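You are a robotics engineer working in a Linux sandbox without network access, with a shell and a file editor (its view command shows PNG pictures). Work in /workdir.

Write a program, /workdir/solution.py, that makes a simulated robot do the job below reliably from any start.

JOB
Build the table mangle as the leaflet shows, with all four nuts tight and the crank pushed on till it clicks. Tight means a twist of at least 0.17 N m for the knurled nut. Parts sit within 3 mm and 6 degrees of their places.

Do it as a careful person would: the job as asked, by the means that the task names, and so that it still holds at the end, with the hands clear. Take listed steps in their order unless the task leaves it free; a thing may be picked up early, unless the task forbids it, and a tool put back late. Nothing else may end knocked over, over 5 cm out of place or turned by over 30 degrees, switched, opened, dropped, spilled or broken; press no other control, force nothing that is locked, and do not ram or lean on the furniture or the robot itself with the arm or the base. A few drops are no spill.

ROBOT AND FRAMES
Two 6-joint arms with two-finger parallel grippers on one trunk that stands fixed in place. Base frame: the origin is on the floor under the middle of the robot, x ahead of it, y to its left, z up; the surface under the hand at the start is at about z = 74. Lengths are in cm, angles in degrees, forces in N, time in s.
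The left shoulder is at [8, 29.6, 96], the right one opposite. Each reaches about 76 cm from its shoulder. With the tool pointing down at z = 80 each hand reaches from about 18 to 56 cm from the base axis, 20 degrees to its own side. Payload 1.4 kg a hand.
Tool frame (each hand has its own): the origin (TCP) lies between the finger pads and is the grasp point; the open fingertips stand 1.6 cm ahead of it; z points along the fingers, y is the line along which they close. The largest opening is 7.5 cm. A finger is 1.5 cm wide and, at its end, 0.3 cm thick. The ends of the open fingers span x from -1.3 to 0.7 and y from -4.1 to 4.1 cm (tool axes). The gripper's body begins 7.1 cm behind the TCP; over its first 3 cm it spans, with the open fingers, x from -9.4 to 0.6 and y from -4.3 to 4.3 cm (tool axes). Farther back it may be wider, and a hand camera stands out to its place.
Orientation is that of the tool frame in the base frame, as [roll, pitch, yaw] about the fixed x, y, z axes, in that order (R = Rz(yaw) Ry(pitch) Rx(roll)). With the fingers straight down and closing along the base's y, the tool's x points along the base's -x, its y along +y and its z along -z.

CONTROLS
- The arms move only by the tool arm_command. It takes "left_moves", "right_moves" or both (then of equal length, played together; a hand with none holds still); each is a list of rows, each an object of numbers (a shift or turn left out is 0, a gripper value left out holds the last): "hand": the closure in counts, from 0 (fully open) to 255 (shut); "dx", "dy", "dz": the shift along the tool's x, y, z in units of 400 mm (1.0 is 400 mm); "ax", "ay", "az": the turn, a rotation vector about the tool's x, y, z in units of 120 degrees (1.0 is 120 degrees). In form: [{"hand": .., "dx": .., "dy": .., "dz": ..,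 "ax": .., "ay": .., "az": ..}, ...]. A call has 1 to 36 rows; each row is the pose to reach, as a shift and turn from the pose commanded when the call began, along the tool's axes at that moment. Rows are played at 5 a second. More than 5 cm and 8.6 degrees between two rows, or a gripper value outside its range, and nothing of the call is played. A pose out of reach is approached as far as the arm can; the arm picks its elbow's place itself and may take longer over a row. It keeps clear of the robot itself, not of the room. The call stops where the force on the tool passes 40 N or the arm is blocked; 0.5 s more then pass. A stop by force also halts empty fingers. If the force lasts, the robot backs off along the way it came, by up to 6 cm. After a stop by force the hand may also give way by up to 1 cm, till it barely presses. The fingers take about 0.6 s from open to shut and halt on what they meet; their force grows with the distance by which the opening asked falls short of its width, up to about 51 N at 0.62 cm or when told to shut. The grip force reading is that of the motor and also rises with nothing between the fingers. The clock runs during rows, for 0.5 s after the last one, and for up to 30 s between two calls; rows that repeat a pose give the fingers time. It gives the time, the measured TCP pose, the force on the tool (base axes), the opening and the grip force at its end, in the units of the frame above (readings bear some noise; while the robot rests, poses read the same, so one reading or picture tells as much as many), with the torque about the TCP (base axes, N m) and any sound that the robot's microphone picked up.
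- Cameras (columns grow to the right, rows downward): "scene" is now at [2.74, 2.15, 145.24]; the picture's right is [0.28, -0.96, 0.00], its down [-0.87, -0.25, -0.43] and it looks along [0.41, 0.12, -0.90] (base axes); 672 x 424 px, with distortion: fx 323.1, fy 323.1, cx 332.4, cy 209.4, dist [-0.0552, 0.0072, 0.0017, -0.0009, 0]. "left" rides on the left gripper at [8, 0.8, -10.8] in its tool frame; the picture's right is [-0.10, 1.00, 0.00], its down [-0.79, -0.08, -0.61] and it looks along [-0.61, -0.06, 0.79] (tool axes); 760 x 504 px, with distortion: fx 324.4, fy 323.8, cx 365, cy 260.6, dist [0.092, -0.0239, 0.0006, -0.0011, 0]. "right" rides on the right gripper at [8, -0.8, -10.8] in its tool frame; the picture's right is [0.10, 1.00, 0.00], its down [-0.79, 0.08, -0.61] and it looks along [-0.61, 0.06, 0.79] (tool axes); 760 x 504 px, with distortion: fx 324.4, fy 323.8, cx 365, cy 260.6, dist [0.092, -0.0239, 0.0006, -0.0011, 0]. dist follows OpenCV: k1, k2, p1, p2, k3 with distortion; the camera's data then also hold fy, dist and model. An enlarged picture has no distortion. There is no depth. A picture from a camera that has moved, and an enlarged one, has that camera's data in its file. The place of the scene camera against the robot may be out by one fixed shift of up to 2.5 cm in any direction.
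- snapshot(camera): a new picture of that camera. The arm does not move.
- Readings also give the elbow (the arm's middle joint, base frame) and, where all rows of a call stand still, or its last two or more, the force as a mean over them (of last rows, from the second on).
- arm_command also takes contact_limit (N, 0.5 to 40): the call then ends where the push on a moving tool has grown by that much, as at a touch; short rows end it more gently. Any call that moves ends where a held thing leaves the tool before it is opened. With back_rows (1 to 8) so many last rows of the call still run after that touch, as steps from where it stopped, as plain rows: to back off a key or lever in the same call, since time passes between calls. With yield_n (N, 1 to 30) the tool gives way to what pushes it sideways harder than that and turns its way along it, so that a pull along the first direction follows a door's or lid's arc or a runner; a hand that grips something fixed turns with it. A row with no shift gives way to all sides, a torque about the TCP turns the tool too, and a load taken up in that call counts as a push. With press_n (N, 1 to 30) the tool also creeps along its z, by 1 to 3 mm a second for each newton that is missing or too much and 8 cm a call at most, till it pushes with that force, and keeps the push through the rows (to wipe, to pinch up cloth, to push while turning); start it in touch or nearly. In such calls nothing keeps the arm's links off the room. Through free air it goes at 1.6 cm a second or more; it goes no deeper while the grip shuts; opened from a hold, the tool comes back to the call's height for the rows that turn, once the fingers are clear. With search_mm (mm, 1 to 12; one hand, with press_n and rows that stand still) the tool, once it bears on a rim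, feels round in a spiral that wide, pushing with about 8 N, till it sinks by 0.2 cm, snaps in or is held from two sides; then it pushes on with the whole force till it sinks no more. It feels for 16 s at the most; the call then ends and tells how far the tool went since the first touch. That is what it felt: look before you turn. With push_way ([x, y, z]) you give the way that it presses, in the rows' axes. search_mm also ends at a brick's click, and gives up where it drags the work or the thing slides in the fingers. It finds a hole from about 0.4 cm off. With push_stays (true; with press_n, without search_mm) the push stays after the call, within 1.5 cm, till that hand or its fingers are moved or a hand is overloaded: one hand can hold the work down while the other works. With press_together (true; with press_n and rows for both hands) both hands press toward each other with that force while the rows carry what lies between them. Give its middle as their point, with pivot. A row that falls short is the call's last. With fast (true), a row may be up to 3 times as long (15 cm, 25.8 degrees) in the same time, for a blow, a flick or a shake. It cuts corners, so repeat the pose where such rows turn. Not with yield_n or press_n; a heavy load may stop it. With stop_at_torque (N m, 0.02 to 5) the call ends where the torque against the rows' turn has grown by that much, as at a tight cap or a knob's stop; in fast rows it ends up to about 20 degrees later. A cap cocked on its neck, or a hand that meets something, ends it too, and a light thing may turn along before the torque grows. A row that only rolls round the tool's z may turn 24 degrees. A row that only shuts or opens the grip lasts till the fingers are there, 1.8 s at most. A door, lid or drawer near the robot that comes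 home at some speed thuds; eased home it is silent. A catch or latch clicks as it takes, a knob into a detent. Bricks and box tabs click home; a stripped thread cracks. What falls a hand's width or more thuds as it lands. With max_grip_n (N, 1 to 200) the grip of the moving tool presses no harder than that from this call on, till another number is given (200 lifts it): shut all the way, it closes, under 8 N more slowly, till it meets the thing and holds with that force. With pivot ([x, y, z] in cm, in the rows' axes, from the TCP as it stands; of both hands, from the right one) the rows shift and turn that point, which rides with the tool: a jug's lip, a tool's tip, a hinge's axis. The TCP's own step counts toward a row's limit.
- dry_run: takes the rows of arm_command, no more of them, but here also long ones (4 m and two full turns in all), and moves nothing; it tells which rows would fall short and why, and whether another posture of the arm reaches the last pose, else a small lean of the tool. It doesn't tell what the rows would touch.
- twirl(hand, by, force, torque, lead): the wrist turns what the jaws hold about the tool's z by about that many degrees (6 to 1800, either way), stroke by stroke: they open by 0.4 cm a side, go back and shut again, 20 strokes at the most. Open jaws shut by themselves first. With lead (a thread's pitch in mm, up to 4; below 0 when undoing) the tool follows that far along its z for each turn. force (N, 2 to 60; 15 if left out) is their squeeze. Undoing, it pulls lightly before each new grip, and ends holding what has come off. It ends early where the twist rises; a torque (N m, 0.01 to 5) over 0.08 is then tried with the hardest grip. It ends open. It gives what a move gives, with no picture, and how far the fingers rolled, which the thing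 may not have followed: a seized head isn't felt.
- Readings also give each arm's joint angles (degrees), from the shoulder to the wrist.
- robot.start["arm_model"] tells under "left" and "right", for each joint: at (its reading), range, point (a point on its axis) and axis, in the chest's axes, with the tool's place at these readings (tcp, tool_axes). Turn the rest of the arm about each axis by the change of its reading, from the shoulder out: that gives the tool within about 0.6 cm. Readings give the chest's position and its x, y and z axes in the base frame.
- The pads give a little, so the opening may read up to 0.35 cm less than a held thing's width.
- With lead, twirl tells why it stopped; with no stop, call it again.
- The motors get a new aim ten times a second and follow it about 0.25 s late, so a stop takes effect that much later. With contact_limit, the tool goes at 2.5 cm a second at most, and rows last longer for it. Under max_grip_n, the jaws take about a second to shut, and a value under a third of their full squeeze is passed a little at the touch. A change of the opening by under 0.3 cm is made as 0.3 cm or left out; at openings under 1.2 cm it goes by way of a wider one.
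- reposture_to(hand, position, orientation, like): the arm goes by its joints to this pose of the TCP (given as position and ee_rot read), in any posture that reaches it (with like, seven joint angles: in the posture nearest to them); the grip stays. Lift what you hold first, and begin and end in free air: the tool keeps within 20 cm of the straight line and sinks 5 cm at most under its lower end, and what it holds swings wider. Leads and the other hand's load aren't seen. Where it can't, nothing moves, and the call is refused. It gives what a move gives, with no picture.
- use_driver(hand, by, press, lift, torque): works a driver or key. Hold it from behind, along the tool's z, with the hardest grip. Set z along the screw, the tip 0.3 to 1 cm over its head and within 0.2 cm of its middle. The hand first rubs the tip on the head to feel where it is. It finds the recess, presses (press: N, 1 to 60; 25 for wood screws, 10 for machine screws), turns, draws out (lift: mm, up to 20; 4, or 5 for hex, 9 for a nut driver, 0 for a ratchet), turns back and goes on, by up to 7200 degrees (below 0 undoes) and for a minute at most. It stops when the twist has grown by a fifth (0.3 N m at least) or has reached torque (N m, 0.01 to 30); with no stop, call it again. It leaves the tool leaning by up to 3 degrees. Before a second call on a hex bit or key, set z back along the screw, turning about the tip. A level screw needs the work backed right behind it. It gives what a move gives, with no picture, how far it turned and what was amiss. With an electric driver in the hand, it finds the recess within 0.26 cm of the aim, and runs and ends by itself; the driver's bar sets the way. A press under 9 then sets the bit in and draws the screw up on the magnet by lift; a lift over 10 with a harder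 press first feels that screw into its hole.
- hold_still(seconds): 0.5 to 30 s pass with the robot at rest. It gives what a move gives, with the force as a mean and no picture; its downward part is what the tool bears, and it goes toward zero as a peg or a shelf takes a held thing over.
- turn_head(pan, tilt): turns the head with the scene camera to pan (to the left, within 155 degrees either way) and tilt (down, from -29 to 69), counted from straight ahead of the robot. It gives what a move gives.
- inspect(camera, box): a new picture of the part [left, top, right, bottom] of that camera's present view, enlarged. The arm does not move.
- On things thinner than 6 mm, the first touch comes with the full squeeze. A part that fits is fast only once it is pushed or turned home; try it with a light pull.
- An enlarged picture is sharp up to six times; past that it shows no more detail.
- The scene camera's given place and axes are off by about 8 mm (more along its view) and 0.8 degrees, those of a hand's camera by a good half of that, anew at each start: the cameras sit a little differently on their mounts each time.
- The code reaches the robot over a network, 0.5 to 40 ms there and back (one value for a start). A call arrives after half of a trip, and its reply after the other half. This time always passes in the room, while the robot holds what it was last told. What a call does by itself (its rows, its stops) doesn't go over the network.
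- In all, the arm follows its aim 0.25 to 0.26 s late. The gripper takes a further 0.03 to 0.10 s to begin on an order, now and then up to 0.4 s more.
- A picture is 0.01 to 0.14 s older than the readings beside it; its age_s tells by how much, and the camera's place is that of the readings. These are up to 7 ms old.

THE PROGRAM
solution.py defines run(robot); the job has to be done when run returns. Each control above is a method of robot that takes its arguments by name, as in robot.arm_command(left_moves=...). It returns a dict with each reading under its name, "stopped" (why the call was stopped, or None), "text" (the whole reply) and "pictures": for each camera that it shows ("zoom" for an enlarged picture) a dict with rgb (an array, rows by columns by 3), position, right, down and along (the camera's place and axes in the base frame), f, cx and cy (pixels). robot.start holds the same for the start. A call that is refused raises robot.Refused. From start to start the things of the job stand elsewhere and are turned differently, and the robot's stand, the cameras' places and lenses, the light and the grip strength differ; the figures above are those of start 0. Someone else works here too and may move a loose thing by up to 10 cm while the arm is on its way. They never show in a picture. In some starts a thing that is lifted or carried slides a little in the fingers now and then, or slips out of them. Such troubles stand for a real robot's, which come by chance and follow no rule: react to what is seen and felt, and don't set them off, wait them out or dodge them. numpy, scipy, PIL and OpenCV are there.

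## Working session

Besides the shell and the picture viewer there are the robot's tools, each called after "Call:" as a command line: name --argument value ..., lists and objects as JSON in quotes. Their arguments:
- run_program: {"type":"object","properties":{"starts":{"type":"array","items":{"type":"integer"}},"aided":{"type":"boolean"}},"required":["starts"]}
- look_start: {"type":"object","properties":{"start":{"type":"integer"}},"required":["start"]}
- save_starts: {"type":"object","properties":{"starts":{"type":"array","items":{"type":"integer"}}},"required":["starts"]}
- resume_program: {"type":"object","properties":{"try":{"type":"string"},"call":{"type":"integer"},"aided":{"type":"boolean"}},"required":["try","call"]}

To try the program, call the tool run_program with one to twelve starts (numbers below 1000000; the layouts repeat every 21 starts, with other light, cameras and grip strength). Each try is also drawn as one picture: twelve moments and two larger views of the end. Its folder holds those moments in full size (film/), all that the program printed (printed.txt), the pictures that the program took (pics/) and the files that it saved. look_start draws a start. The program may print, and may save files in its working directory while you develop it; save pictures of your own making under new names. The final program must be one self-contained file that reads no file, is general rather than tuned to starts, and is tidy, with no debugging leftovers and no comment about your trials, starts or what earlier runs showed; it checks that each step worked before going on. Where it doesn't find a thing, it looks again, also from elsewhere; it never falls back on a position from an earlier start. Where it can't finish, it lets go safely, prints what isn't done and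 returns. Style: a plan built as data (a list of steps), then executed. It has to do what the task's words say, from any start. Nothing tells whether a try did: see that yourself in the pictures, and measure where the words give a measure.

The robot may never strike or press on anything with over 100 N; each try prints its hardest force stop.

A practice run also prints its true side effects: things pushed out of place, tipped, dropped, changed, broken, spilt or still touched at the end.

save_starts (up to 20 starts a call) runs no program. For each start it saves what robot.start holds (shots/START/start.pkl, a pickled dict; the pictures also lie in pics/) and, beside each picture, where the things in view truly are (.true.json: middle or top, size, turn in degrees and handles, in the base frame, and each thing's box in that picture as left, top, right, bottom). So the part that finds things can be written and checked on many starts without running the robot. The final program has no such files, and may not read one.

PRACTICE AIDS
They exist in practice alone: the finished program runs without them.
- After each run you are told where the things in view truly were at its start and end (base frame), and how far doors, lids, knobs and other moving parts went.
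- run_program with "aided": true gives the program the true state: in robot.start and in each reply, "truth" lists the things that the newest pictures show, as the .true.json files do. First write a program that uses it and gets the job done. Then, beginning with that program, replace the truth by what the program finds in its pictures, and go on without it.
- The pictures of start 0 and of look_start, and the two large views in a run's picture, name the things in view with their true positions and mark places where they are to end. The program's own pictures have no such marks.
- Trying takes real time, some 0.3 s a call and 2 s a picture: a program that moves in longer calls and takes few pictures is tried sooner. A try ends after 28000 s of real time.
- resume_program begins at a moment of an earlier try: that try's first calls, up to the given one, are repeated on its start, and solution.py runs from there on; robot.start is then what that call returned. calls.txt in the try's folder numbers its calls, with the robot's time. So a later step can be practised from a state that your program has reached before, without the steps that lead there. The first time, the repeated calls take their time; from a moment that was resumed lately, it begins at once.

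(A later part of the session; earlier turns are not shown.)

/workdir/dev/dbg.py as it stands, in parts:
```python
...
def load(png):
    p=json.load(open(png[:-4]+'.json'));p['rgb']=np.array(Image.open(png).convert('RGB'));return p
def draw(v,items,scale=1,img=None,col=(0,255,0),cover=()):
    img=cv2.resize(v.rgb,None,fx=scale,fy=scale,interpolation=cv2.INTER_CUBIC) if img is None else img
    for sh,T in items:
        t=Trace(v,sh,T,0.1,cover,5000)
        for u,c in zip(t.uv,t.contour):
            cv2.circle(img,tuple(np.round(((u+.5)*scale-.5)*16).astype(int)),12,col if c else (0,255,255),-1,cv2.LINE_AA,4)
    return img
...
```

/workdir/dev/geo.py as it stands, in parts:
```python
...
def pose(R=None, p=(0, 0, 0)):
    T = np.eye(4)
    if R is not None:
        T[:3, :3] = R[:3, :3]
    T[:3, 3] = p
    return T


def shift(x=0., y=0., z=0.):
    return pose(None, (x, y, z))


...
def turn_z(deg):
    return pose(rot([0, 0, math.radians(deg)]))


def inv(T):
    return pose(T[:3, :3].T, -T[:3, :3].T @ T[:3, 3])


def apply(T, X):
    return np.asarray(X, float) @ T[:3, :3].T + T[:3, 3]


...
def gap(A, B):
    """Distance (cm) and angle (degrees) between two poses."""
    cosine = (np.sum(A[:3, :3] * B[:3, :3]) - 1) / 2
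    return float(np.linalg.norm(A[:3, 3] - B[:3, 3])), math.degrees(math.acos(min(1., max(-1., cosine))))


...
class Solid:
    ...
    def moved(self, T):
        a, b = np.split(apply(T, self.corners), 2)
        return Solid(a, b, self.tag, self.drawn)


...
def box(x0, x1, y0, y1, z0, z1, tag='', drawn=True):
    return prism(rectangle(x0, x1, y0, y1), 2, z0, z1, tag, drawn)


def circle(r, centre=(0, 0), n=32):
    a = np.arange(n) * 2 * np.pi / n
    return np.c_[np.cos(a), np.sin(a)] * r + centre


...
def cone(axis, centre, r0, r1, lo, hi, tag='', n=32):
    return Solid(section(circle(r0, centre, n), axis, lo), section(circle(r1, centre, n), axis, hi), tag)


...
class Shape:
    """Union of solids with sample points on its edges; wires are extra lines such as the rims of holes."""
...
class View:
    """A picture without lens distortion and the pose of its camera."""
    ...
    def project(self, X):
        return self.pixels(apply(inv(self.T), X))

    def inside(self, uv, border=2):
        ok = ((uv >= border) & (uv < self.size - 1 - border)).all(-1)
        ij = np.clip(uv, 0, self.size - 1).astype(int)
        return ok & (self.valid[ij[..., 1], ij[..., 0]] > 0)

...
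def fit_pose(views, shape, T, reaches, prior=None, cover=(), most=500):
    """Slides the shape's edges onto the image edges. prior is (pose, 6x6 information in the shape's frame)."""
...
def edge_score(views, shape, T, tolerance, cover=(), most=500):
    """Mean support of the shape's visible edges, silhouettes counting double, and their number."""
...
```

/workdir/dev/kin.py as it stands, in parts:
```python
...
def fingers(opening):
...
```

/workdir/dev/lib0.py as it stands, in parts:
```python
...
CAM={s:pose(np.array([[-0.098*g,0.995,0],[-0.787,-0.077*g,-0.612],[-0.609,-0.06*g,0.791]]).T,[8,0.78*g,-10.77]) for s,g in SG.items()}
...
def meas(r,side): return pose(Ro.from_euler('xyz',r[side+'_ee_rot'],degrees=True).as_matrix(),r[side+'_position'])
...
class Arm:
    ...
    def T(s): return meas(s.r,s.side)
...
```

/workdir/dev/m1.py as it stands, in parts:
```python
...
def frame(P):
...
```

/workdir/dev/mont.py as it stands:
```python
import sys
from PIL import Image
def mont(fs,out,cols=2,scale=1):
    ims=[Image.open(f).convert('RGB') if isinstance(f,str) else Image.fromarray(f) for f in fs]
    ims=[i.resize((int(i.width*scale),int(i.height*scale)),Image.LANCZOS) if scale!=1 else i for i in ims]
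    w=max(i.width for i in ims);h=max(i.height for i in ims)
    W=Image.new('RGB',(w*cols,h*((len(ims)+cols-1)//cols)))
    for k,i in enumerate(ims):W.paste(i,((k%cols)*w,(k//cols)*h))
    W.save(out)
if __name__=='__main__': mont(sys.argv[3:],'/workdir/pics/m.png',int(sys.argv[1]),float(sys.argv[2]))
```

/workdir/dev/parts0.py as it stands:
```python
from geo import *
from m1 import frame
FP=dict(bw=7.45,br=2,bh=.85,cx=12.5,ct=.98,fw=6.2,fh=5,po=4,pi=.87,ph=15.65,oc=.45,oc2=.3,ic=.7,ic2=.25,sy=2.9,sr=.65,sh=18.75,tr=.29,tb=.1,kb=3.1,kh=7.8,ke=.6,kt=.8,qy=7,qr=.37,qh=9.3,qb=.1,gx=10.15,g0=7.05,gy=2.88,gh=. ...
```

View /workdir/runs/003_start0/leaf.png

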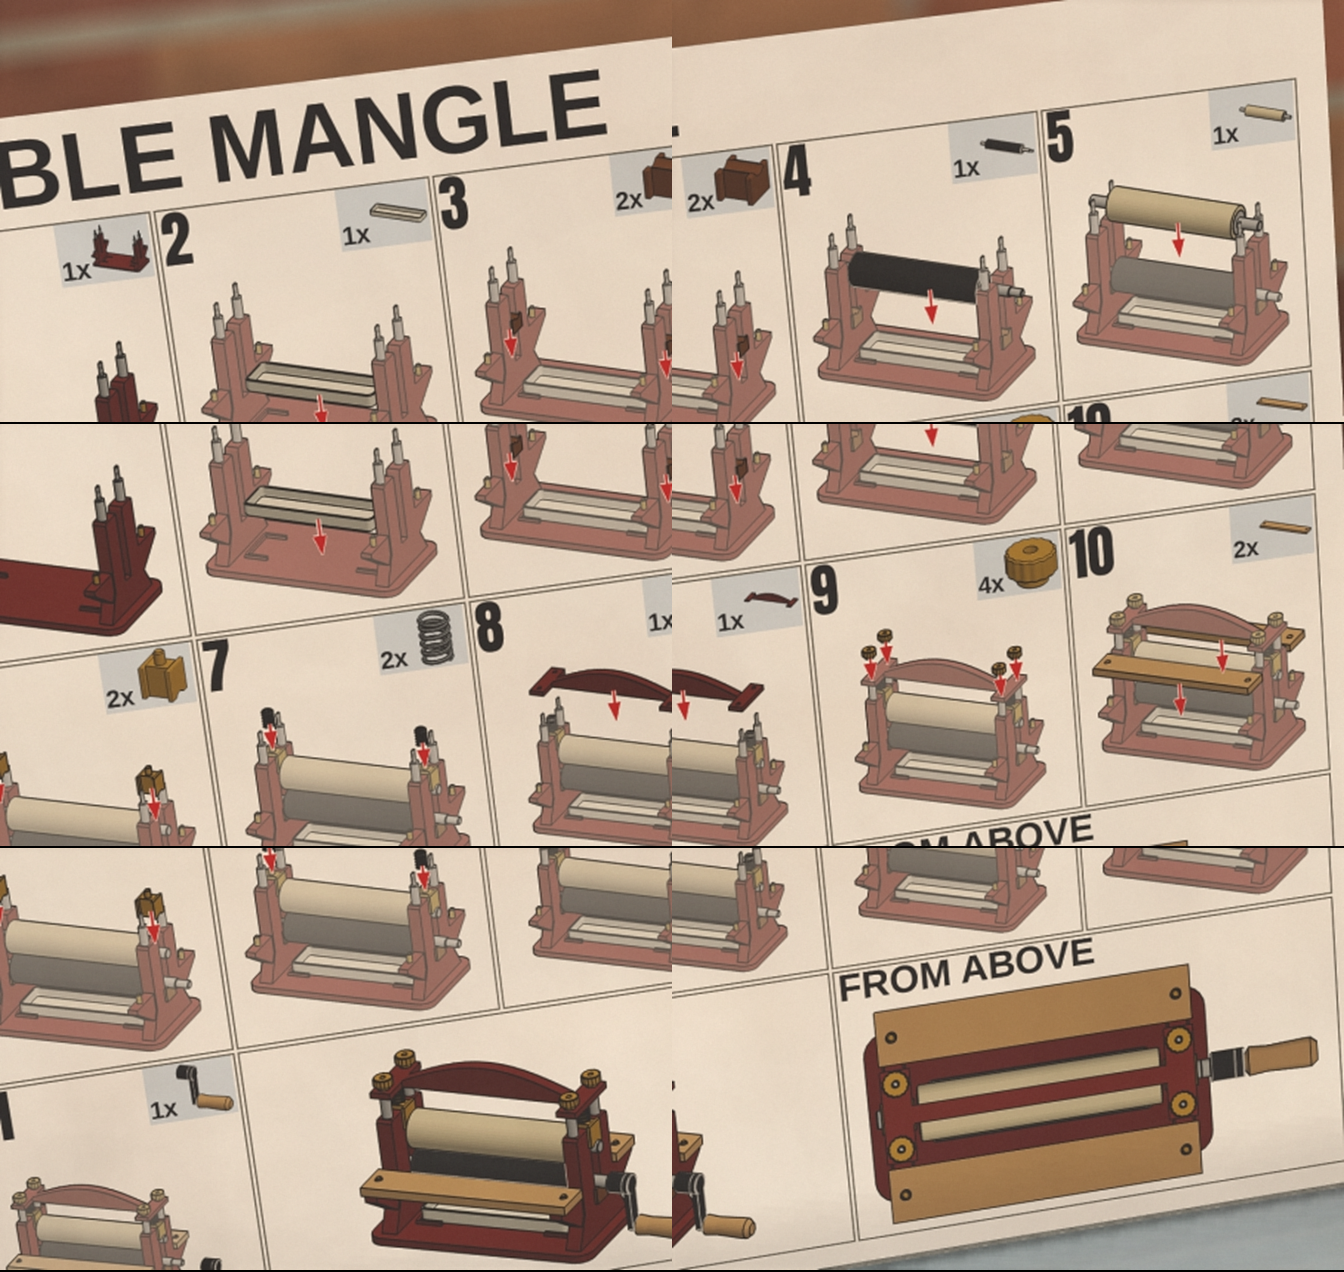

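```bash
cd /workdir; python3 - <<'E'
import json,glob
ab={'mangle frame':'F','drip pan':'P','drive roller':'D','top roller':'T','wooden bearing':'w','brass bearing':'b','coil spring':'s','feed board':'B','top rail':'R','knurled nut':'n','crank':'C','wide peg board':'PB'}
for s in range(20):
    th={}
    for f in glob.glob(f'shots/{s}/pics/*.true.json'):
        for t in json.load(open(f))['things']:
            th[(t['name'],tuple(t['centre']))]=t
    L=sorted(th.values(),key=lambda t:'F P D T R B C PB w b s n'.split().index(ab.get(t['name'],'n')))
    print(s,' '.join('%s(%.0f,%.0f%s|%.0f%s)'%(ab.get(t['name'],t['name']),*t['centre'][:2],'' if abs(t['foot_top_z'][0]-74)<.15 or t['name'][-6:]=='roller' else ',z%.1f'%t['foot_top_z'][0],t['yaw'],'' if t['tilt']==0 or t['name'][-6:]=='roller' else ' t%d'%t['tilt']) for t in L))
E
```

```text
0 F(54,19|178) P(40,65|13) D(45,41|93) T(43,50|-87) R(25,22|92) B(40,-12|-90) B(54,-12|-90) w(60,-7|80) w(33,30|-175) b(46,-15|-130) b(46,-7|-3) s(48,5|-57) s(24,-25,z74.9|-39) n(41,6|132) n(35,-11,z73.7|97 t90) n(43,-24,z73.6|77 t28)
1 F(61,17|95) P(46,64|-151) D(49,38|86) T(48,47|-94) R(36,15|-93) B(50,-17|-90) B(64,-17|-90) w(44,6|17) w(31,-12|-55 t18) b(70,-22|161) b(41,-35|123) s(46,-0|96) s(55,-28|29) n(57,-21|-148) n(40,-11,z74.9|-114) n(37,-28,z74.9|-92)
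2 F(56,41|-172) P(40,84|48) D(44,58|90) T(43,66|-90) R(32,36|-85) B(44,14|-92) B(58,6|-92) w(35,-3,z74.9|33) w(45,-20|-31) b(51,19|-91) b(52,-14|-32) s(64,-7|112) s(45,-14|172) n(33,18|10) n(29,-7,z74.9|117) n(33,8,z74.9|-95)
3 F(49,28|-180) P(48,44|11) D(48,54|90) T(46,63|-90) R(26,33|-92) B(40,-2|-90) B(56,1|-96) w(42,-24|75) w(45,6|37) b(20,-2|128 t90) b(34,-3|168 t20) s(47,-10|-148) s(23,-21|-38) n(46,-19|-169) n(30,14|167) n(30,-0,z74.9|-6)
4 F(50,23|-86) P(34,68|6) D(38,44|89) T(37,53|-91) R(29,18|105) B(40,-12|-90) B(54,-12|-90) w(64,0|121) w(47,-19|76) b(62,-13|5) b(48,-28|-48) s(48,1|83) s(44,-10|-8) n(26,-12,z74.9|-121) n(31,-19,z74.9|18) n(38,-31|109)
5 F(55,17|-94) D(60,39|90) T(59,47|-90) R(38,18|-90) B(49,-18|-93) B(64,-17|-90) w(57,-39|-20) w(33,-16|5 t33) b(57,-4|-88) b(57,-20|-153) s(70,-8|156) s(41,-38|92) n(36,0|-178) n(46,-5,z73.6|125 t28) n(31,-28|145) n(42,-24,z74.9|152)
6 F(58,29|-169) P(28,72|-30) D(38,47|88) T(38,56|-92) R(19,25|91) B(39,-19|93) B(47,-9|-93) w(19,-22|93 t21) w(32,-20|-88) b(44,10|172) b(29,-9|159 t20) s(37,9|-64) s(37,-0|-70) n(22,-16,z74.9|135) n(36,5|94) n(55,-1|20)
7 F(47,15|167) P(32,58|18) D(47,36|92) T(45,44|-88) R(23,26|87) B(34,-17|-90) B(48,-17|-90) w(55,-5|-40) w(43,-22|-94) b(42,-10|-25) b(21,-24,z74.9|-59) s(38,-30|-132) s(23,-36|-87) n(19,2|40) n(35,-44|-56) n(43,-32|108)
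8 F(45,33|-92) P(36,79|-73) D(42,53|90) T(41,62|-90) R(29,30|-87) B(40,-3|-90) B(51,-2|-95) w(64,18|-170) w(27,-18|-32) b(41,-24|152) b(59,-1|-85) s(45,6|93) s(22,28|-90) n(55,-7|68) n(42,15|-166) n(22,13|1)
9 F(65,17|82) P(35,66|26) D(39,37|90) T(38,46|-90) R(37,19|-8) B(42,-10|-86) B(54,-17|-90) w(35,-16|-11 t20) w(61,-15|-79) b(50,7|-106) b(61,-7|-108) s(48,-17|-139) s(33,-1|88) n(27,6|-103) n(40,-29|115) n(46,-6,z73.7|-89 t90)
10 F(63,18|178) P(38,58|-32) D(54,33|87) T(52,42|-93) R(34,15|-92) B(45,-22|-90) B(58,-22|-90) w(52,-28|-23) w(52,-7|-132) b(40,-16|-79) b(41,-30|17 t90) s(49,-0|148) s(42,2|-91) n(43,10|-31) n(51,-18|56) n(34,-5|52)
11 F(52,18|-88) P(38,64|-37) D(44,38|87) T(43,47|-94) R(33,16|-89) B(44,-17|-90) B(58,-32|-104) w(40,-35|80) w(63,-9|-145) b(38,-40|-179) b(61,-3|162) s(30,-38|-162) s(35,-9,z74.9|-32) n(29,-23,z74.9|129) n(34,-23,z74.9|49) n(44,-35|-5)
12 F(54,24|-3) P(39,68|133) D(47,43|97) T(44,51|-83) R(31,19|-96) B(40,-12|-90) B(54,-13|-91) w(22,-22|111 t25) w(53,9|6) b(48,-15|93) b(61,-12|100) s(45,4|-30) s(30,-16,z74.9|-17) n(35,-10,z73.7|98 t90) n(35,-19|-42) n(49,-21|91)
13 F(58,16|-171) D(51,37|91) T(50,46|-89) R(35,18|95) B(44,-14|-91) B(62,-19|-82) w(53,-6|-104) w(29,-12,z74.9|-62) b(51,-27|-146) b(52,-1|-113) s(36,1|38) s(38,-43|36) n(53,-36|-160) n(29,-2|-62) n(52,-19|-165) n(43,-36|13)
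14 F(60,16|179) D(52,35|88) T(51,44|-92) R(27,22|-88) B(40,-12|-90) B(57,-12|-103) w(47,-27|-35) w(37,17|144) b(33,-16,z74.9|133) b(39,8|-54) s(21,-17|16) s(49,-9|-19) n(40,-30|-38) n(45,-1|-69) n(44,-22|86) n(47,-15|162)
15 F(60,32|178) P(34,74|103) D(40,50|93) T(38,59|-87) R(27,28|-93) B(37,1|-88) B(54,-2|-90) w(45,-12|13) w(54,18|-20) b(49,4|-140) b(40,19|-112) s(46,-1|111) s(52,-19|179) n(46,-20|37) n(24,-22|-177) n(29,-1,z74.9|-82)
16 F(48,20|108) D(44,43|86) T(43,52|-94) R(26,20|-92) B(40,-12|-90) B(55,-20|-92) w(21,0|176) w(46,-4|119) b(62,-16|-141) b(58,-3|7) s(27,-22,z74.9|107) s(36,-3|138) n(30,-33|75) n(47,-12|174) n(25,-13,z74.9|108) n(46,-17|166)
17 F(39,54|-54) P(-9,75|-16) D(18,64|134) T(11,70|-46) R(25,42|-50) B(54,23|-45) B(64,33|-48) w(40,12|-156) w(64,4|49) b(51,36|160) b(43,17,z74.9|-64) s(58,3|97) s(67,9|122) n(73,14|43) n(50,1|117) n(62,26|-102)
18 F(53,10|87) P(39,60|-168) D(56,32|84) T(56,41|-96) R(35,12|-97) B(43,-22|-89) B(55,-34|-90) w(49,-22|-19) w(65,-32|141) b(53,-10|-134) b(66,-12|-49) s(50,-16|-167) s(30,-27,z74.9|-127) n(37,-29,z74.9|46) n(62,-18|-19) n(66,-25|-113)
19 F(66,32|1) P(35,78|124) D(44,48|88) T(43,57|-92) R(31,22|-89) B(44,-7|-91) B(60,-8|-86) w(58,10|94) w(34,-25|-176) b(33,-5,z74.9|-58) b(51,-8|105) s(35,2,z74.9|20) s(49,-23|171) n(68,16|95) n(41,20|56) n(42,-28|131)
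```

```bash
cd /workdir; ls runs/010_start7/film runs/009_start10/pics | head -60; cd dev; rm -f ../pics/m.png; python3 mont.py 2 0.8 $(ls ../runs/010_start7/film/* | sed -n '3p;6p;13p;14p')
```

```text
runs/009_start10/pics:
000_left.json
000_left.png
000_right.json
000_right.png
000_scene.json
000_scene.png
003_scene.json
003_scene.png
005_zoom.json
005_zoom.png
006_zoom.json
006_zoom.png
009_zoom.json
009_zoom.png
010_zoom.json
010_zoom.png
012_zoom.json
012_zoom.png
013_zoom.json
013_zoom.png
015_zoom.json
015_zoom.png
016_zoom.json
016_zoom.png
019_zoom.json
019_zoom.png
020_zoom.json
020_zoom.png

runs/010_start7/film:
00_0s.png
01_13s.png
02_24s.png
03_38s.png
04_50s.png
05_62s.png
06_74s.png
07_87s.png
08_98s.png
09_112s.png
10_126s.png
11_133s.png
```

View /workdir/pics/m.png

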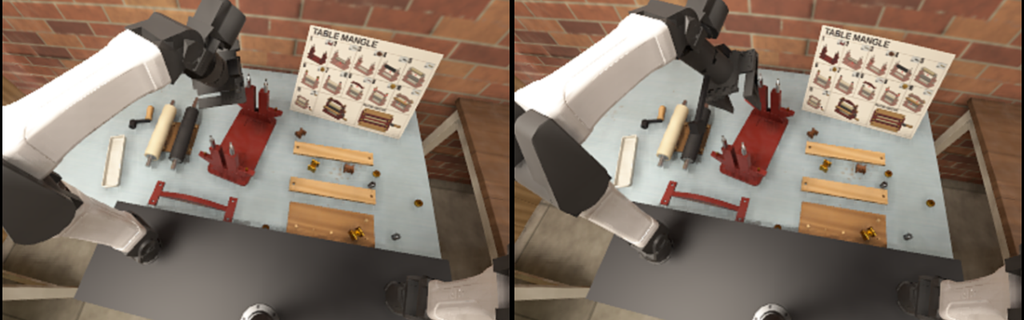

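```bash
cd /workdir; cat runs/009_start10/solution.py; cat runs/008_start10/solution.py; cd dev; cat g2.py | head -30; rm -f ../pics/m.png; python3 mont.py 3 0.6 $(ls ../runs/009_start10/pics/*zoom.png | head -9)
```

```text
import sys,os; sys.path.insert(0,'/workdir/dev')
from lib0 import *
def run(robot):
    log=open('log.txt','w')
    def P(*a): print(*a,file=log,flush=True)
    L=Arm(robot,'left');R=Arm(robot,'right');A={'left':L,'right':R}
    out=[]
    R.goj(pose(down(-100),np.array([6,-30,99])+Rz(-100)@[20,0,0]))
    robot.turn_head(pan=10,tilt=30)
    p=robot.snapshot(camera='scene')['pictures']['scene']
    X=np.array([40,-2,124.]);v=X-p['position'];v/=np.linalg.norm(v)
    z=np.array([0,-1,0.]);z-=v*(z@v);z/=np.linalg.norm(z)
    R0=np.c_[np.cross(v,z),v,z]
    for a in range(-180,180,45):
        Rm=R0@Rz(a);T=pose(Rm,X-Rm@[-2,0,-3]);q,m=ik('left',T);P(a,q,m)
        if m<4: continue
        L.goj(T);u=proj(p,(L.T@[-3,0,-3,1])[:3])
        r=robot.inspect(camera='scene',box=[int(u[0]-100),int(u[1]-63),int(u[0]+100),int(u[1]+63)]);out.append(('scene','left',L.r,r))
        r=robot.inspect(camera='scene',box=[max(0,int(u[0]-300)),int(u[1]-126),int(u[0]+100),int(u[1]+126)]);out.append(('wide','left',L.r,r))
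    pickle.dump(out,open('out.pkl','wb'))
import sys,os; sys.path.insert(0,'/workdir/dev')
from lib0 import *
def run(robot):
    log=open('log.txt','w')
    def P(*a): print(*a,file=log,flush=True)
    L=Arm(robot,'left');R=Arm(robot,'right');A={'left':L,'right':R}
    out=[]
    R.goj(pose(down(10),[28,-25,98]));L.goj(pose(down(10),[24,36,99]))
    for side,a in A.items():
        for h in (0,100,170,215,255,0):
            a.play([a.C]*3,hand=h)
            r=robot.inspect(camera=side,box=[60,100,665,501]);out.append(('own',side,a.r,r));P(side,h,a.r[side+'_width'],a.r[side+'_finger_force'])
    R.goj(pose(down(-100),np.array([6,-30,99])+Rz(-100)@[20,0,0]))
    robot.turn_head(pan=10,tilt=35)
    p=robot.snapshot(camera='scene')['pictures']['scene']
    for Rm,pos in ((down(-70,75),(36,-2,122)),(down(-70,75)@Rz(90),(36,-2,122)),(down(-70,75)@Rz(-90),(36,-2,122)),(down(-70,75)@Rz(45),(36,-2,122)),(down(-70,75)@Rz(-45),(36,-2,122)),(down(-100,125),(28,0,135)),(down(-60,40),(34,0,108))):
        T=pose(Rm,pos);q,m=ik('left',T);P(q,m)
        if m<4: continue
        L.goj(T);u=proj(p,(L.T@[-2,0,-9,1])[:3])
        r=robot.inspect(camera='scene',box=[max(0,int(u[0]-190)),max(0,int(u[1]-120)),int(u[0]+190),min(424,int(u[1]+120))]);out.append(('scene','left',L.r,r))
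    pickle.dump(out,open('out.pkl','wb'))
from dbg import *
from lib0 import meas,CAM
Z=[1.35,0.5,-.5,-1.5,-2.3,-3.2,-4.3,-5.2]
P={'zt':1.6,'ti':.15}
for i,(a,b,t,ii) in enumerate(zip([.7]*8,[-.45,-1.2,-2.1,-3.0,-3.7,-4.5,-6,-8.3],[.2,.32,.5,.72,1.,1.45,1.95,2.35],[0,0,0,0,.03,.1,.25,.35])):
    P[f'a{i}']=a;P[f'b{i}']=b;P[f't{i}']=t;P[f'i{i}']=ii
def fingers(P,w):
    S=[]
    for s in (1,-1):
        rows=[(P['zt'],P['b0']+.3,P['a0']-P['ti'],0,P['t0']-.05)]+[(z,P[f'b{i}'],P[f'a{i}'],P[f'i{i}'],P[f't{i}']) for i,z in enumerate(Z)]
        sec=[section(rectangle(b,a,s*(w/2+i),s*(w/2+t)),2,z) for z,b,a,i,t in rows]
        S+=[Solid(a,b) for a,b in zip(sec,sec[1:])]
    return S,[]
obs=[];Ts=[];W=[]
def camw(side):
    A=adjoint(inv(CAM[side]));return A.T@np.diag([1/.3**2]*3+[1/np.radians(.3)**2]*3)@A*10
flt=lambda p:(p[:,2]>-5.1)*((p[:,0]>-3)|(p[:,2]>-3))*1.
flt2=lambda p:(p[:,2]>-5.1)*10.
for s in range(20):
    st=pickle.load(open(f'../shots/{s}/start.pkl','rb'))
    for side in('left','right'):
        obs.append((View(st['pictures'][side],CAM[side]),7.5,len(Ts),flt));Ts.append(np.eye(4));W.append(camw(side))
out=pickle.load(open('../runs/008_start10/out.pkl','rb'))
for side in('left','right'):
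    for k,s,r,p in out:
        if k=='own' and s==side and r[s+'_width']>1: obs.append((View(p['pictures']['zoom'],CAM[side]),round(r[s+'_width'],1),len(Ts),lambda p:3*flt(p)))
    Ts.append(np.eye(4));W.append(camw(side))
n0=len(obs)
for k,s,r,p in pickle.load(open('../runs/009_start10/out.pkl','rb')):
    if k=='scene':
```

View /workdir/pics/m.png

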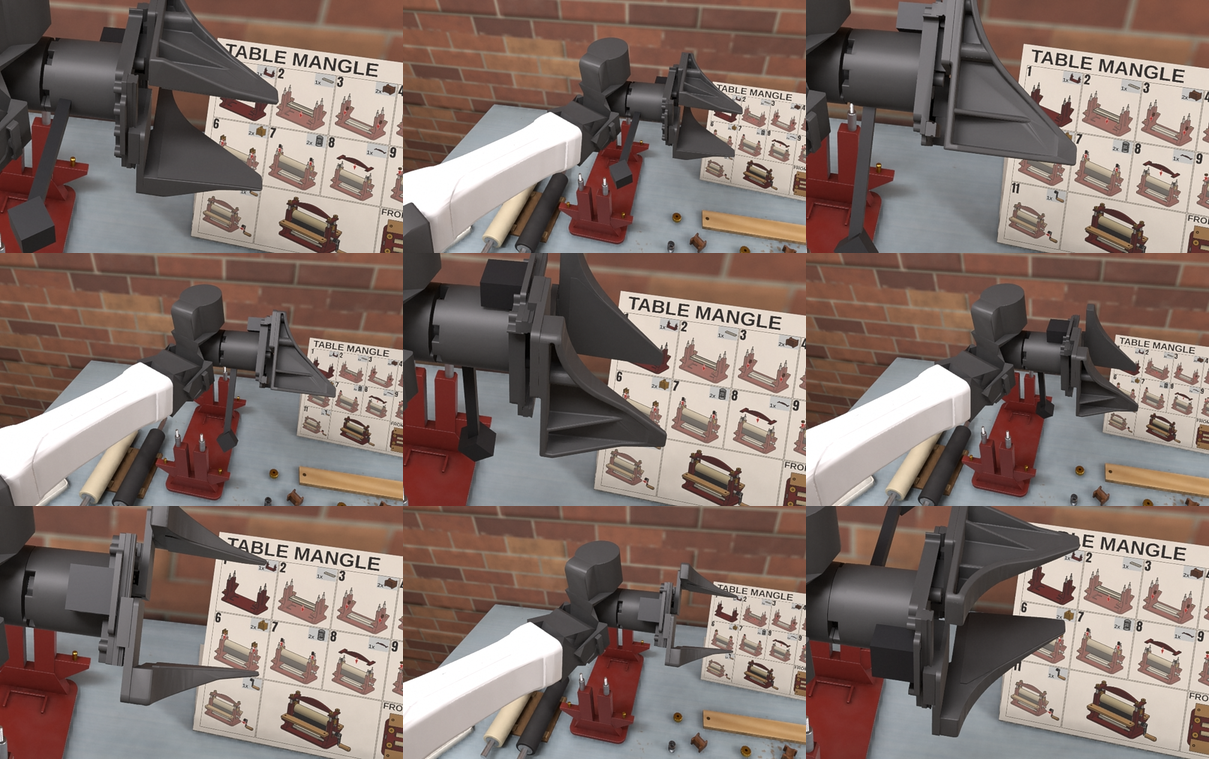

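```bash
cd /workdir; cat start0/pics/000_left.json; echo; cat runs/010_start7/pics/$(ls runs/010_start7/pics | grep zoom.json | head -1); echo; sed -n 1,12p runs/010_start7/calls.txt | cut -c1-200; cd dev; python3 - <<'E'
from dbg import *
fs=sorted(glob.glob('../runs/00[456]*/pics/*scene.png'));print(fs)
ims=[]
for f in ['../shots/7/pics/000_scene.png',fs[2]]:
    v=View(load(f));im=v.rgb.copy()
    for z,col in ((89.3,(0,255,0)),):
        for x in range(-15,21,5):
            for y in range(-50,51,10):
                u=v.project([x,y,z]);cv2.circle(im,tuple(int(a) for a in u),1 if x else 2,col,-1)
    for s in (1,-1):
        for z in (86,89.3,92,96): u=v.project([6,30*s,z]);cv2.circle(im,tuple(int(a) for a in u),2,(255,0,0),-1)
    ims.append(cv2.resize(im,None,fx=1.5,fy=1.5))
mont(ims,'../pics/m.png',1)
E
```

```text
{"position": [23.88, 24.16, 112.93], "right": [0.1021, 0.9948, -0.0058], "down": [0.7843, -0.0769, 0.6156], "along": [0.612, -0.0673, -0.788], "f": 324.4, "cx": 365.0, "cy": 260.6, "fy": 323.8, "dist": [0.092, -0.0239, 0.0006, -0.0011, 0], "model": "radial", "age_s": 0.109}
{"position": [14.45, 46.41, 112.47], "right": [0.0875, 0.9953, 0.0412], "down": [0.4557, -0.0768, 0.8868], "along": [0.8858, -0.0588, -0.4603], "f": 536.1, "cx": 379.1, "cy": 181.2, "age_s": 0.048}
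1 1.4 s arm_command
2 2.8 s arm_command
3 6.5 s arm_command
4 7.8 s arm_command
5 7.8 s inspect
6 9.3 s arm_command
7 9.3 s inspect
8 11.3 s arm_command
9 11.3 s inspect
10 12.8 s arm_command
11 12.8 s inspect
12 14.8 s arm_command
['../runs/004_start8/pics/000_scene.png', '../runs/004_start8/pics/006_scene.png', '../runs/005_start8/pics/000_scene.png', '../runs/005_start8/pics/006_scene.png', '../runs/006_start8/pics/000_scene.png']
```

View /workdir/pics/m.png

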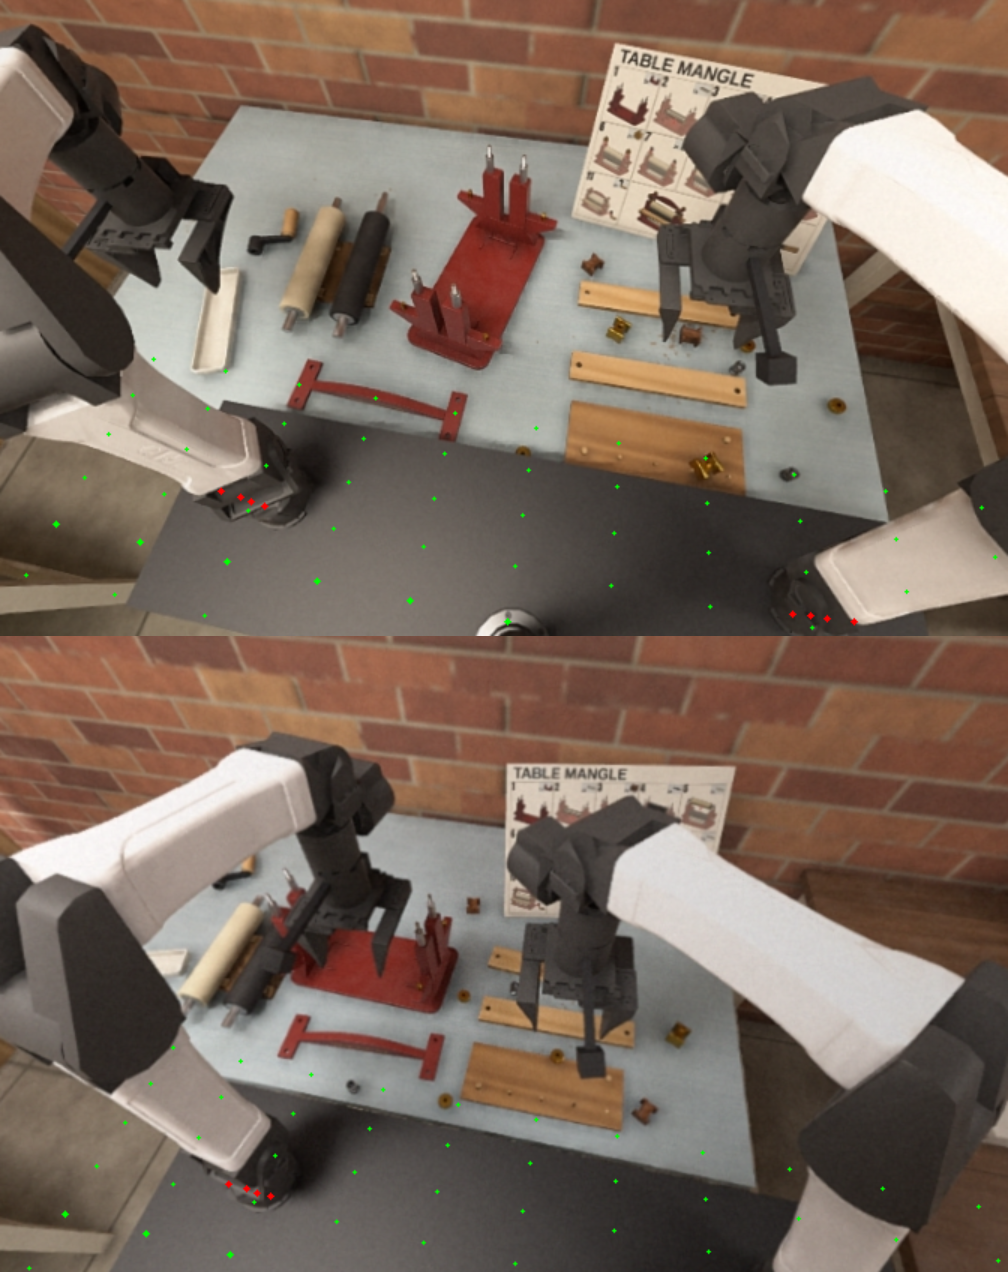

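```bash
cd /workdir/dev; python3 - <<'E'
from dbg import *
L=[]
for f in sorted(glob.glob('../runs/0[01]*/pics/*.json'))+sorted(glob.glob('../shots/*/pics/000_left.json'))+sorted(glob.glob('../shots/*/pics/000_right.json')):
    if 'true' in f: continue
    p=json.load(open(f))
    if p['position'][2]>135: continue
    p['rgb']=np.zeros((504,760,3),np.uint8);p.pop('dist',0);v=View(p)
    X=np.array([[17,y,80.] for y in range(-38,39,4)]);Y=apply(inv(v.T),X)
    n=(v.inside(v.project(X))&(Y[:,2]>3)).sum()
    if n>3: L.append((n,f,p['position']))
L.sort(reverse=True)
for l in L[:14]: print(l)
mont([l[1][:-5]+'.png' for l in L[:6]],'../pics/m.png',3,.6)
E
```

```text
(np.int64(20), '../runs/005_start8/pics/019_left.json', [36.45, 59.04, 109.21])
(np.int64(11), '../shots/6/pics/000_right.json', [16.75, -12.47, 114.05])
(np.int64(8), '../shots/17/pics/000_left.json', [16.25, 36.22, 110.56])
(np.int64(8), '../runs/006_start8/pics/149_zoom.json', [23.52, 44.93, 104.56])
(np.int64(6), '../shots/19/pics/000_right.json', [18.39, -8.06, 110.71])
(np.int64(6), '../runs/010_start28/pics/000_right.json', [17.69, -46.87, 110.52])
(np.int64(5), '../shots/7/pics/000_left.json', [18.19, 46.35, 110.62])
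(np.int64(5), '../shots/3/pics/000_right.json', [18.68, -6.66, 110.78])
(np.int64(5), '../runs/010_start7/pics/000_left.json', [18.19, 46.35, 110.62])
(np.int64(5), '../runs/005_start8/pics/024_left.json', [38.55, 6.74, 108.6])
(np.int64(4), '../shots/5/pics/000_left.json', [18.45, 8.1, 110.55])
(np.int64(4), '../shots/10/pics/000_right.json', [18.66, -45.8, 110.59])
(np.int64(4), '../runs/009_start10/pics/000_right.json', [18.66, -45.8, 110.59])
(np.int64(4), '../runs/008_start10/pics/000_right.json', [18.66, -45.8, 110.59])
```

View /workdir/pics/m.png

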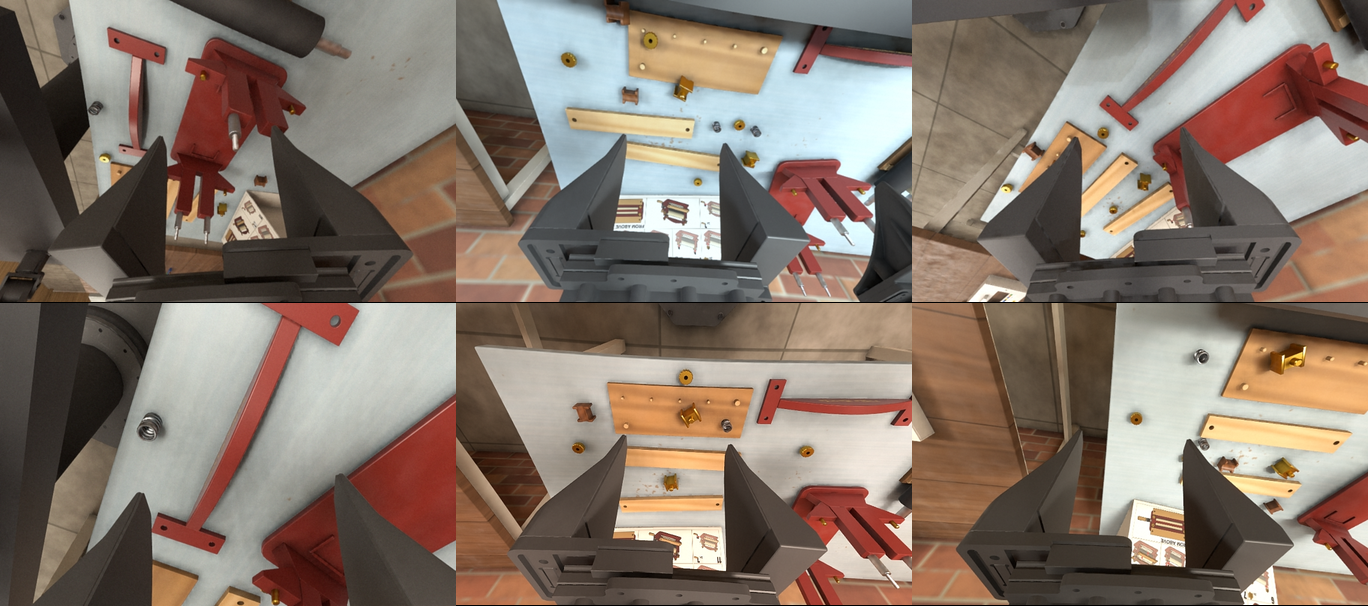

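```bash
cd /workdir/dev; python3 - <<'E'
from dbg import *
from parts0 import *
FR=Shape(*frame(FP));F=shift(45.2,33.2,74)@turn_z(-92)
ims=[]
for f in ('../runs/005_start8/pics/019_left.png','../runs/005_start8/pics/006_scene.png'):
    v=View(load(f));c=[]
    for a in range(-4,5,2):
        for b in range(-4,5,2):
            U=fit_pose([v],FR,pose(None,v.T[:3,:3]@[a,b,0])@F,(2,1.2,.8,.5,.3))[0];c.append((edge_score([v],FR,U,.1)[0],U))
    s,U=max(c,key=lambda x:x[0]);print(s,gap(U,F));v.T=F@inv(U)@v.T
    im=draw(v,[(FR,F)],1.4)
    for (x,z),col in (((15,89),(255,0,0)),((16,85),(0,255,0)),((17,81),(0,128,255)),((15,81),(255,255,0)),((15,85),(255,0,255))):
        for y in range(-40,41,4):
            u=v.project([x,y,z])*1.4
            if abs(u).max()<3000: cv2.circle(im,tuple(int(a) for a in u),2,col,-1)
    ims.append(im)
mont(ims,'../pics/m.png',1)
E
```

```text
0.545947733241745 (1.7388941578940353, 2.924865023441261)
0.471364134209685 (2.6899456796616623, 0.8834728595471074)
```

View /workdir/pics/m.png

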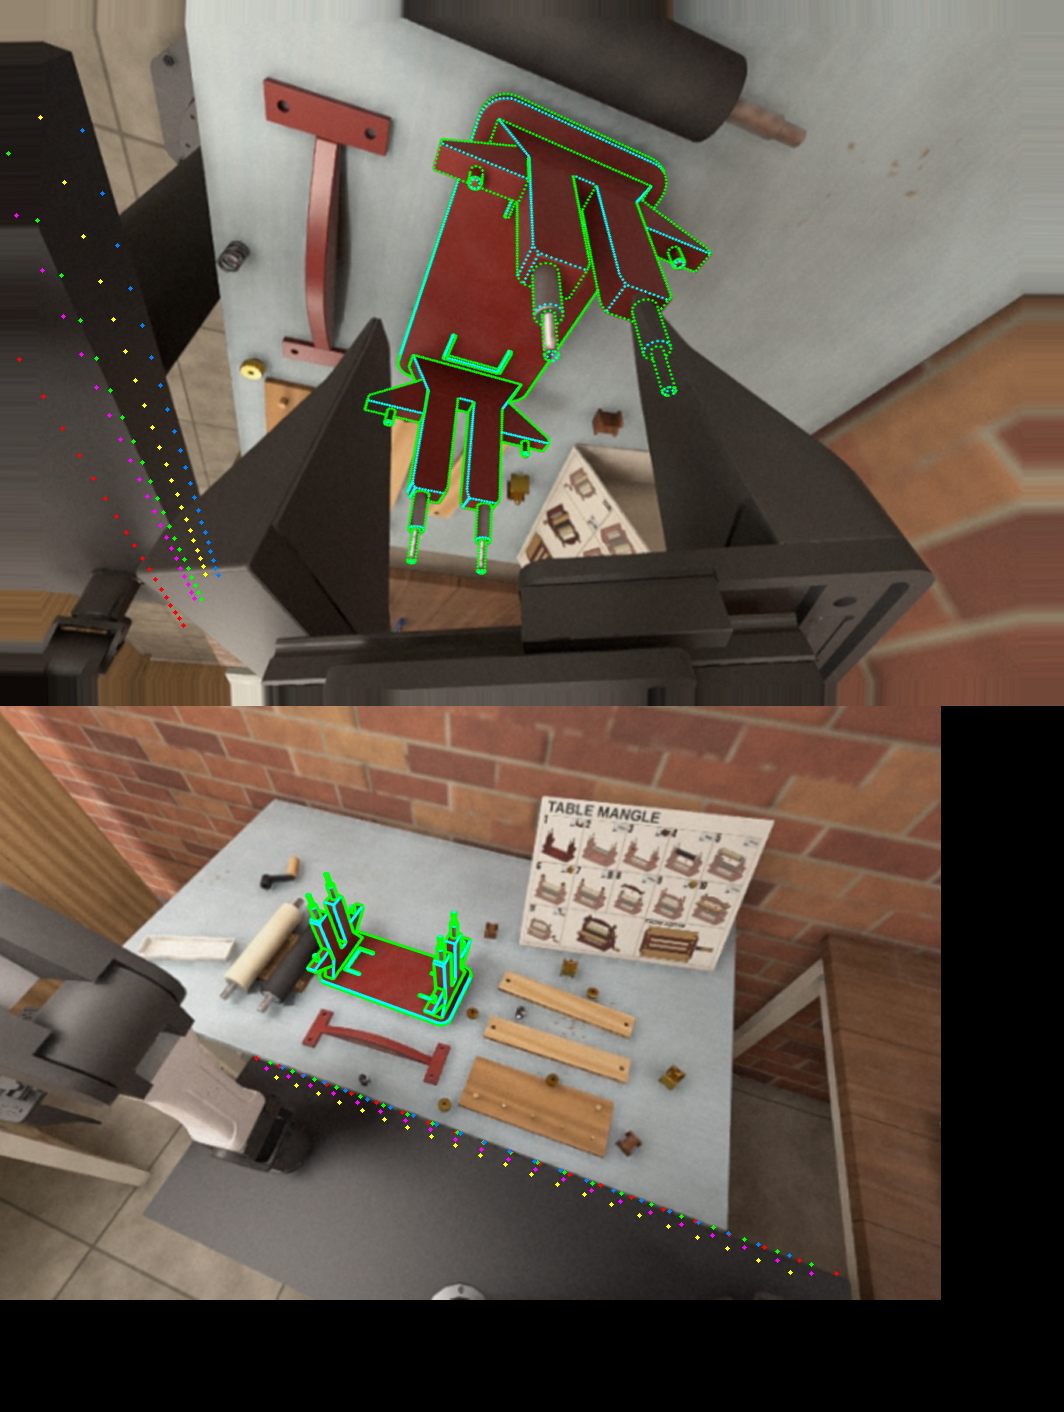

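```bash
cd /workdir/dev
python3 - <<'E'
from dbg import *
out=pickle.load(open('../runs/006_start8/out.pkl','rb'))
for i,(n,s,r) in enumerate(out): print(i,n,s,r['pictures']['zoom']['position'],r['pictures']['zoom']['f'])
E
```

```text
0 wood right [ 19.66 -23.72  90.79] 1307.0
1 wood right [ 17.37 -11.54  88.92] 1305.3
2 wood right [ 30.08 -29.81  88.96] 1306.2
3 brass right [ 31.93 -26.61  92.56] 1305.3
4 brass right [ 32.64 -15.    90.66] 1306.2
5 brass right [ 40.24 -36.41  90.62] 1306.2
6 brass right [ 22.86 -28.28  77.5 ] 1305.3
7 spring right [36.18 -2.91 89.88] 1768.7
8 spring right [31.19 -7.09 76.82] 1765.7
9 nut right [ 44.14 -13.01  89.35] 1765.7
10 nut right [ 38.28 -15.6   76.39] 1767.2
11 board right [ 29.42 -13.73 100.62] 570.6
12 board right [ 25.15   1.18 100.62] 572.5
13 board right [ 44.39 -17.56 100.6 ] 570.6
14 pan left [23.31 66.7  95.59] 693.7
15 pan left [21.33 57.29 81.73] 696.5
16 rollers left [ 23.91  46.34 101.7 ] 570.6
17 rollers left [ 22.9   65.68 101.82] 570.6
18 rollers left [ 37.5   36.18 102.12] 572.6
19 rollers left [15.56 40.43 86.78] 572.0
20 shaft left [29.27 44.72 90.08] 1314.5
21 shaft left [38.52 54.6  82.5 ] 1308.7
22 shaft left [42.4  45.68 87.25] 1325.4
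23 crank left [44.87 50.22 82.66] 784.1
24 crank left [41.41 63.3  80.88] 778.2
25 crank left [51.42 48.03 84.93] 796.5
26 shaft left [12.34 46.6  84.92] 894.5
27 rail left [ 14.81  32.18 104.94] 575.3
28 rail left [ 23.52  44.93 104.56] 574.4
29 rail left [ 21.37  18.27 106.04] 573.3
```

```bash
cd /workdir/dev; python3 - <<'E'
from dbg import *
out=pickle.load(open('../runs/006_start8/out.pkl','rb'))
mont([out[i][2]['pictures']['zoom']['rgb'] for i in (23,24,25,7,8,19,17,10,21)],'../pics/m.png',3,.7)
E
```

```text
(no output)
```

View /workdir/pics/m.png

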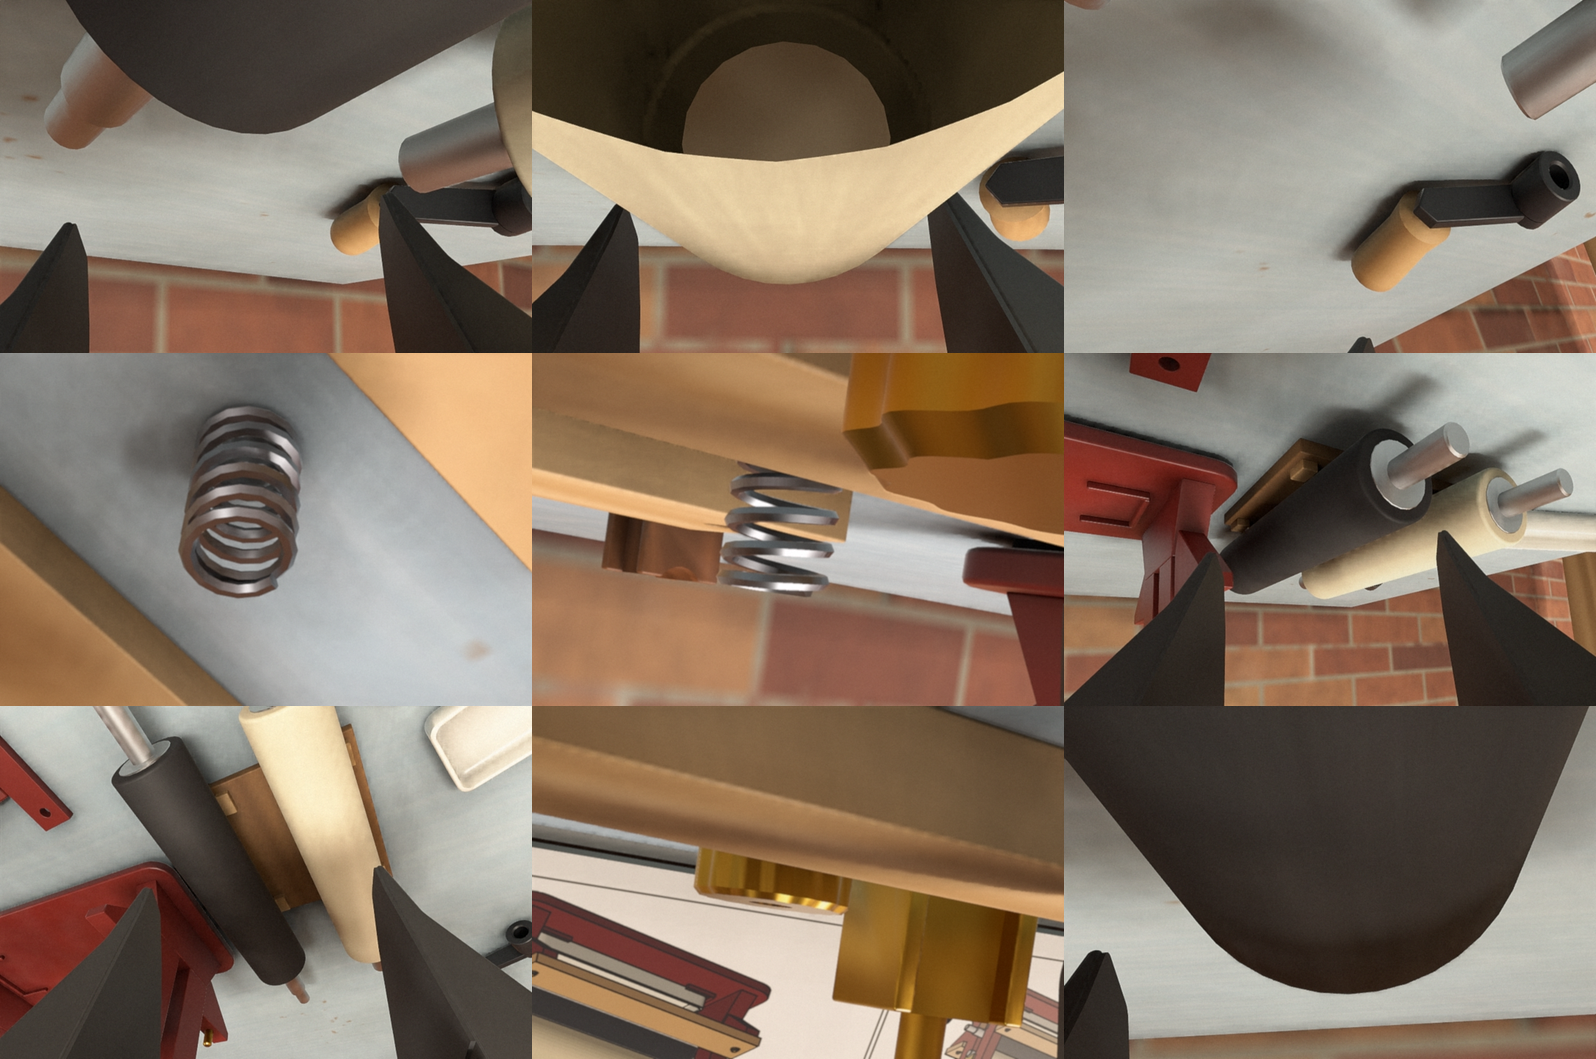

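```bash
cd /workdir/dev; python3 - <<'E'
from dbg import *
from kin import *
from lib0 import meas,CAM
out=pickle.load(open('../runs/009_start10/out.pkl','rb'))
H=Shape(fingers(7.5));ims=[]
for (k,s,r,p),(k2,s2,r2,p2) in zip(out[::2],out[1::2]):
    v=View(p['pictures']['zoom']);T=meas(r,s);c=[]
    for a in range(-3,4,1):
        for b in range(-3,4,1):
            U=fit_pose([v],H,pose(None,v.T[:3,:3]@[a,b,0])@T,(1,.6,.4,.2,.1),most=200)[0];c.append((edge_score([v],H,U,.05)[0],U))
    sc,U=max(c,key=lambda x:x[0]);print(sc)
    cube=Shape([box(-1.25,1.25,-1.25,1.25,-2.5,0).moved(CAM['left']),cone(2,(-4.4,0),3,3,-19,-8.6),box(-9.4,.64,-4.3,4.3,-8.6,-5.9)])
    w=View(p2['pictures']['zoom']);im=draw(w,[(H,U),(cube,U)],2)
    u=(w.project(apply(U,[0,0,-8]))*2).astype(int);x0=np.clip(u[0]-260,0,im.shape[1]-520);y0=np.clip(u[1]-240,0,im.shape[0]-480)
    ims.append(im[y0:y0+480,x0:x0+520])
mont(ims[:6],'../pics/m.png',3,1)
E
```

```text
0.5385403577192424
0.8082827510405879
0.514808892851759
0.7142105351233067
0.4693664665064354
```

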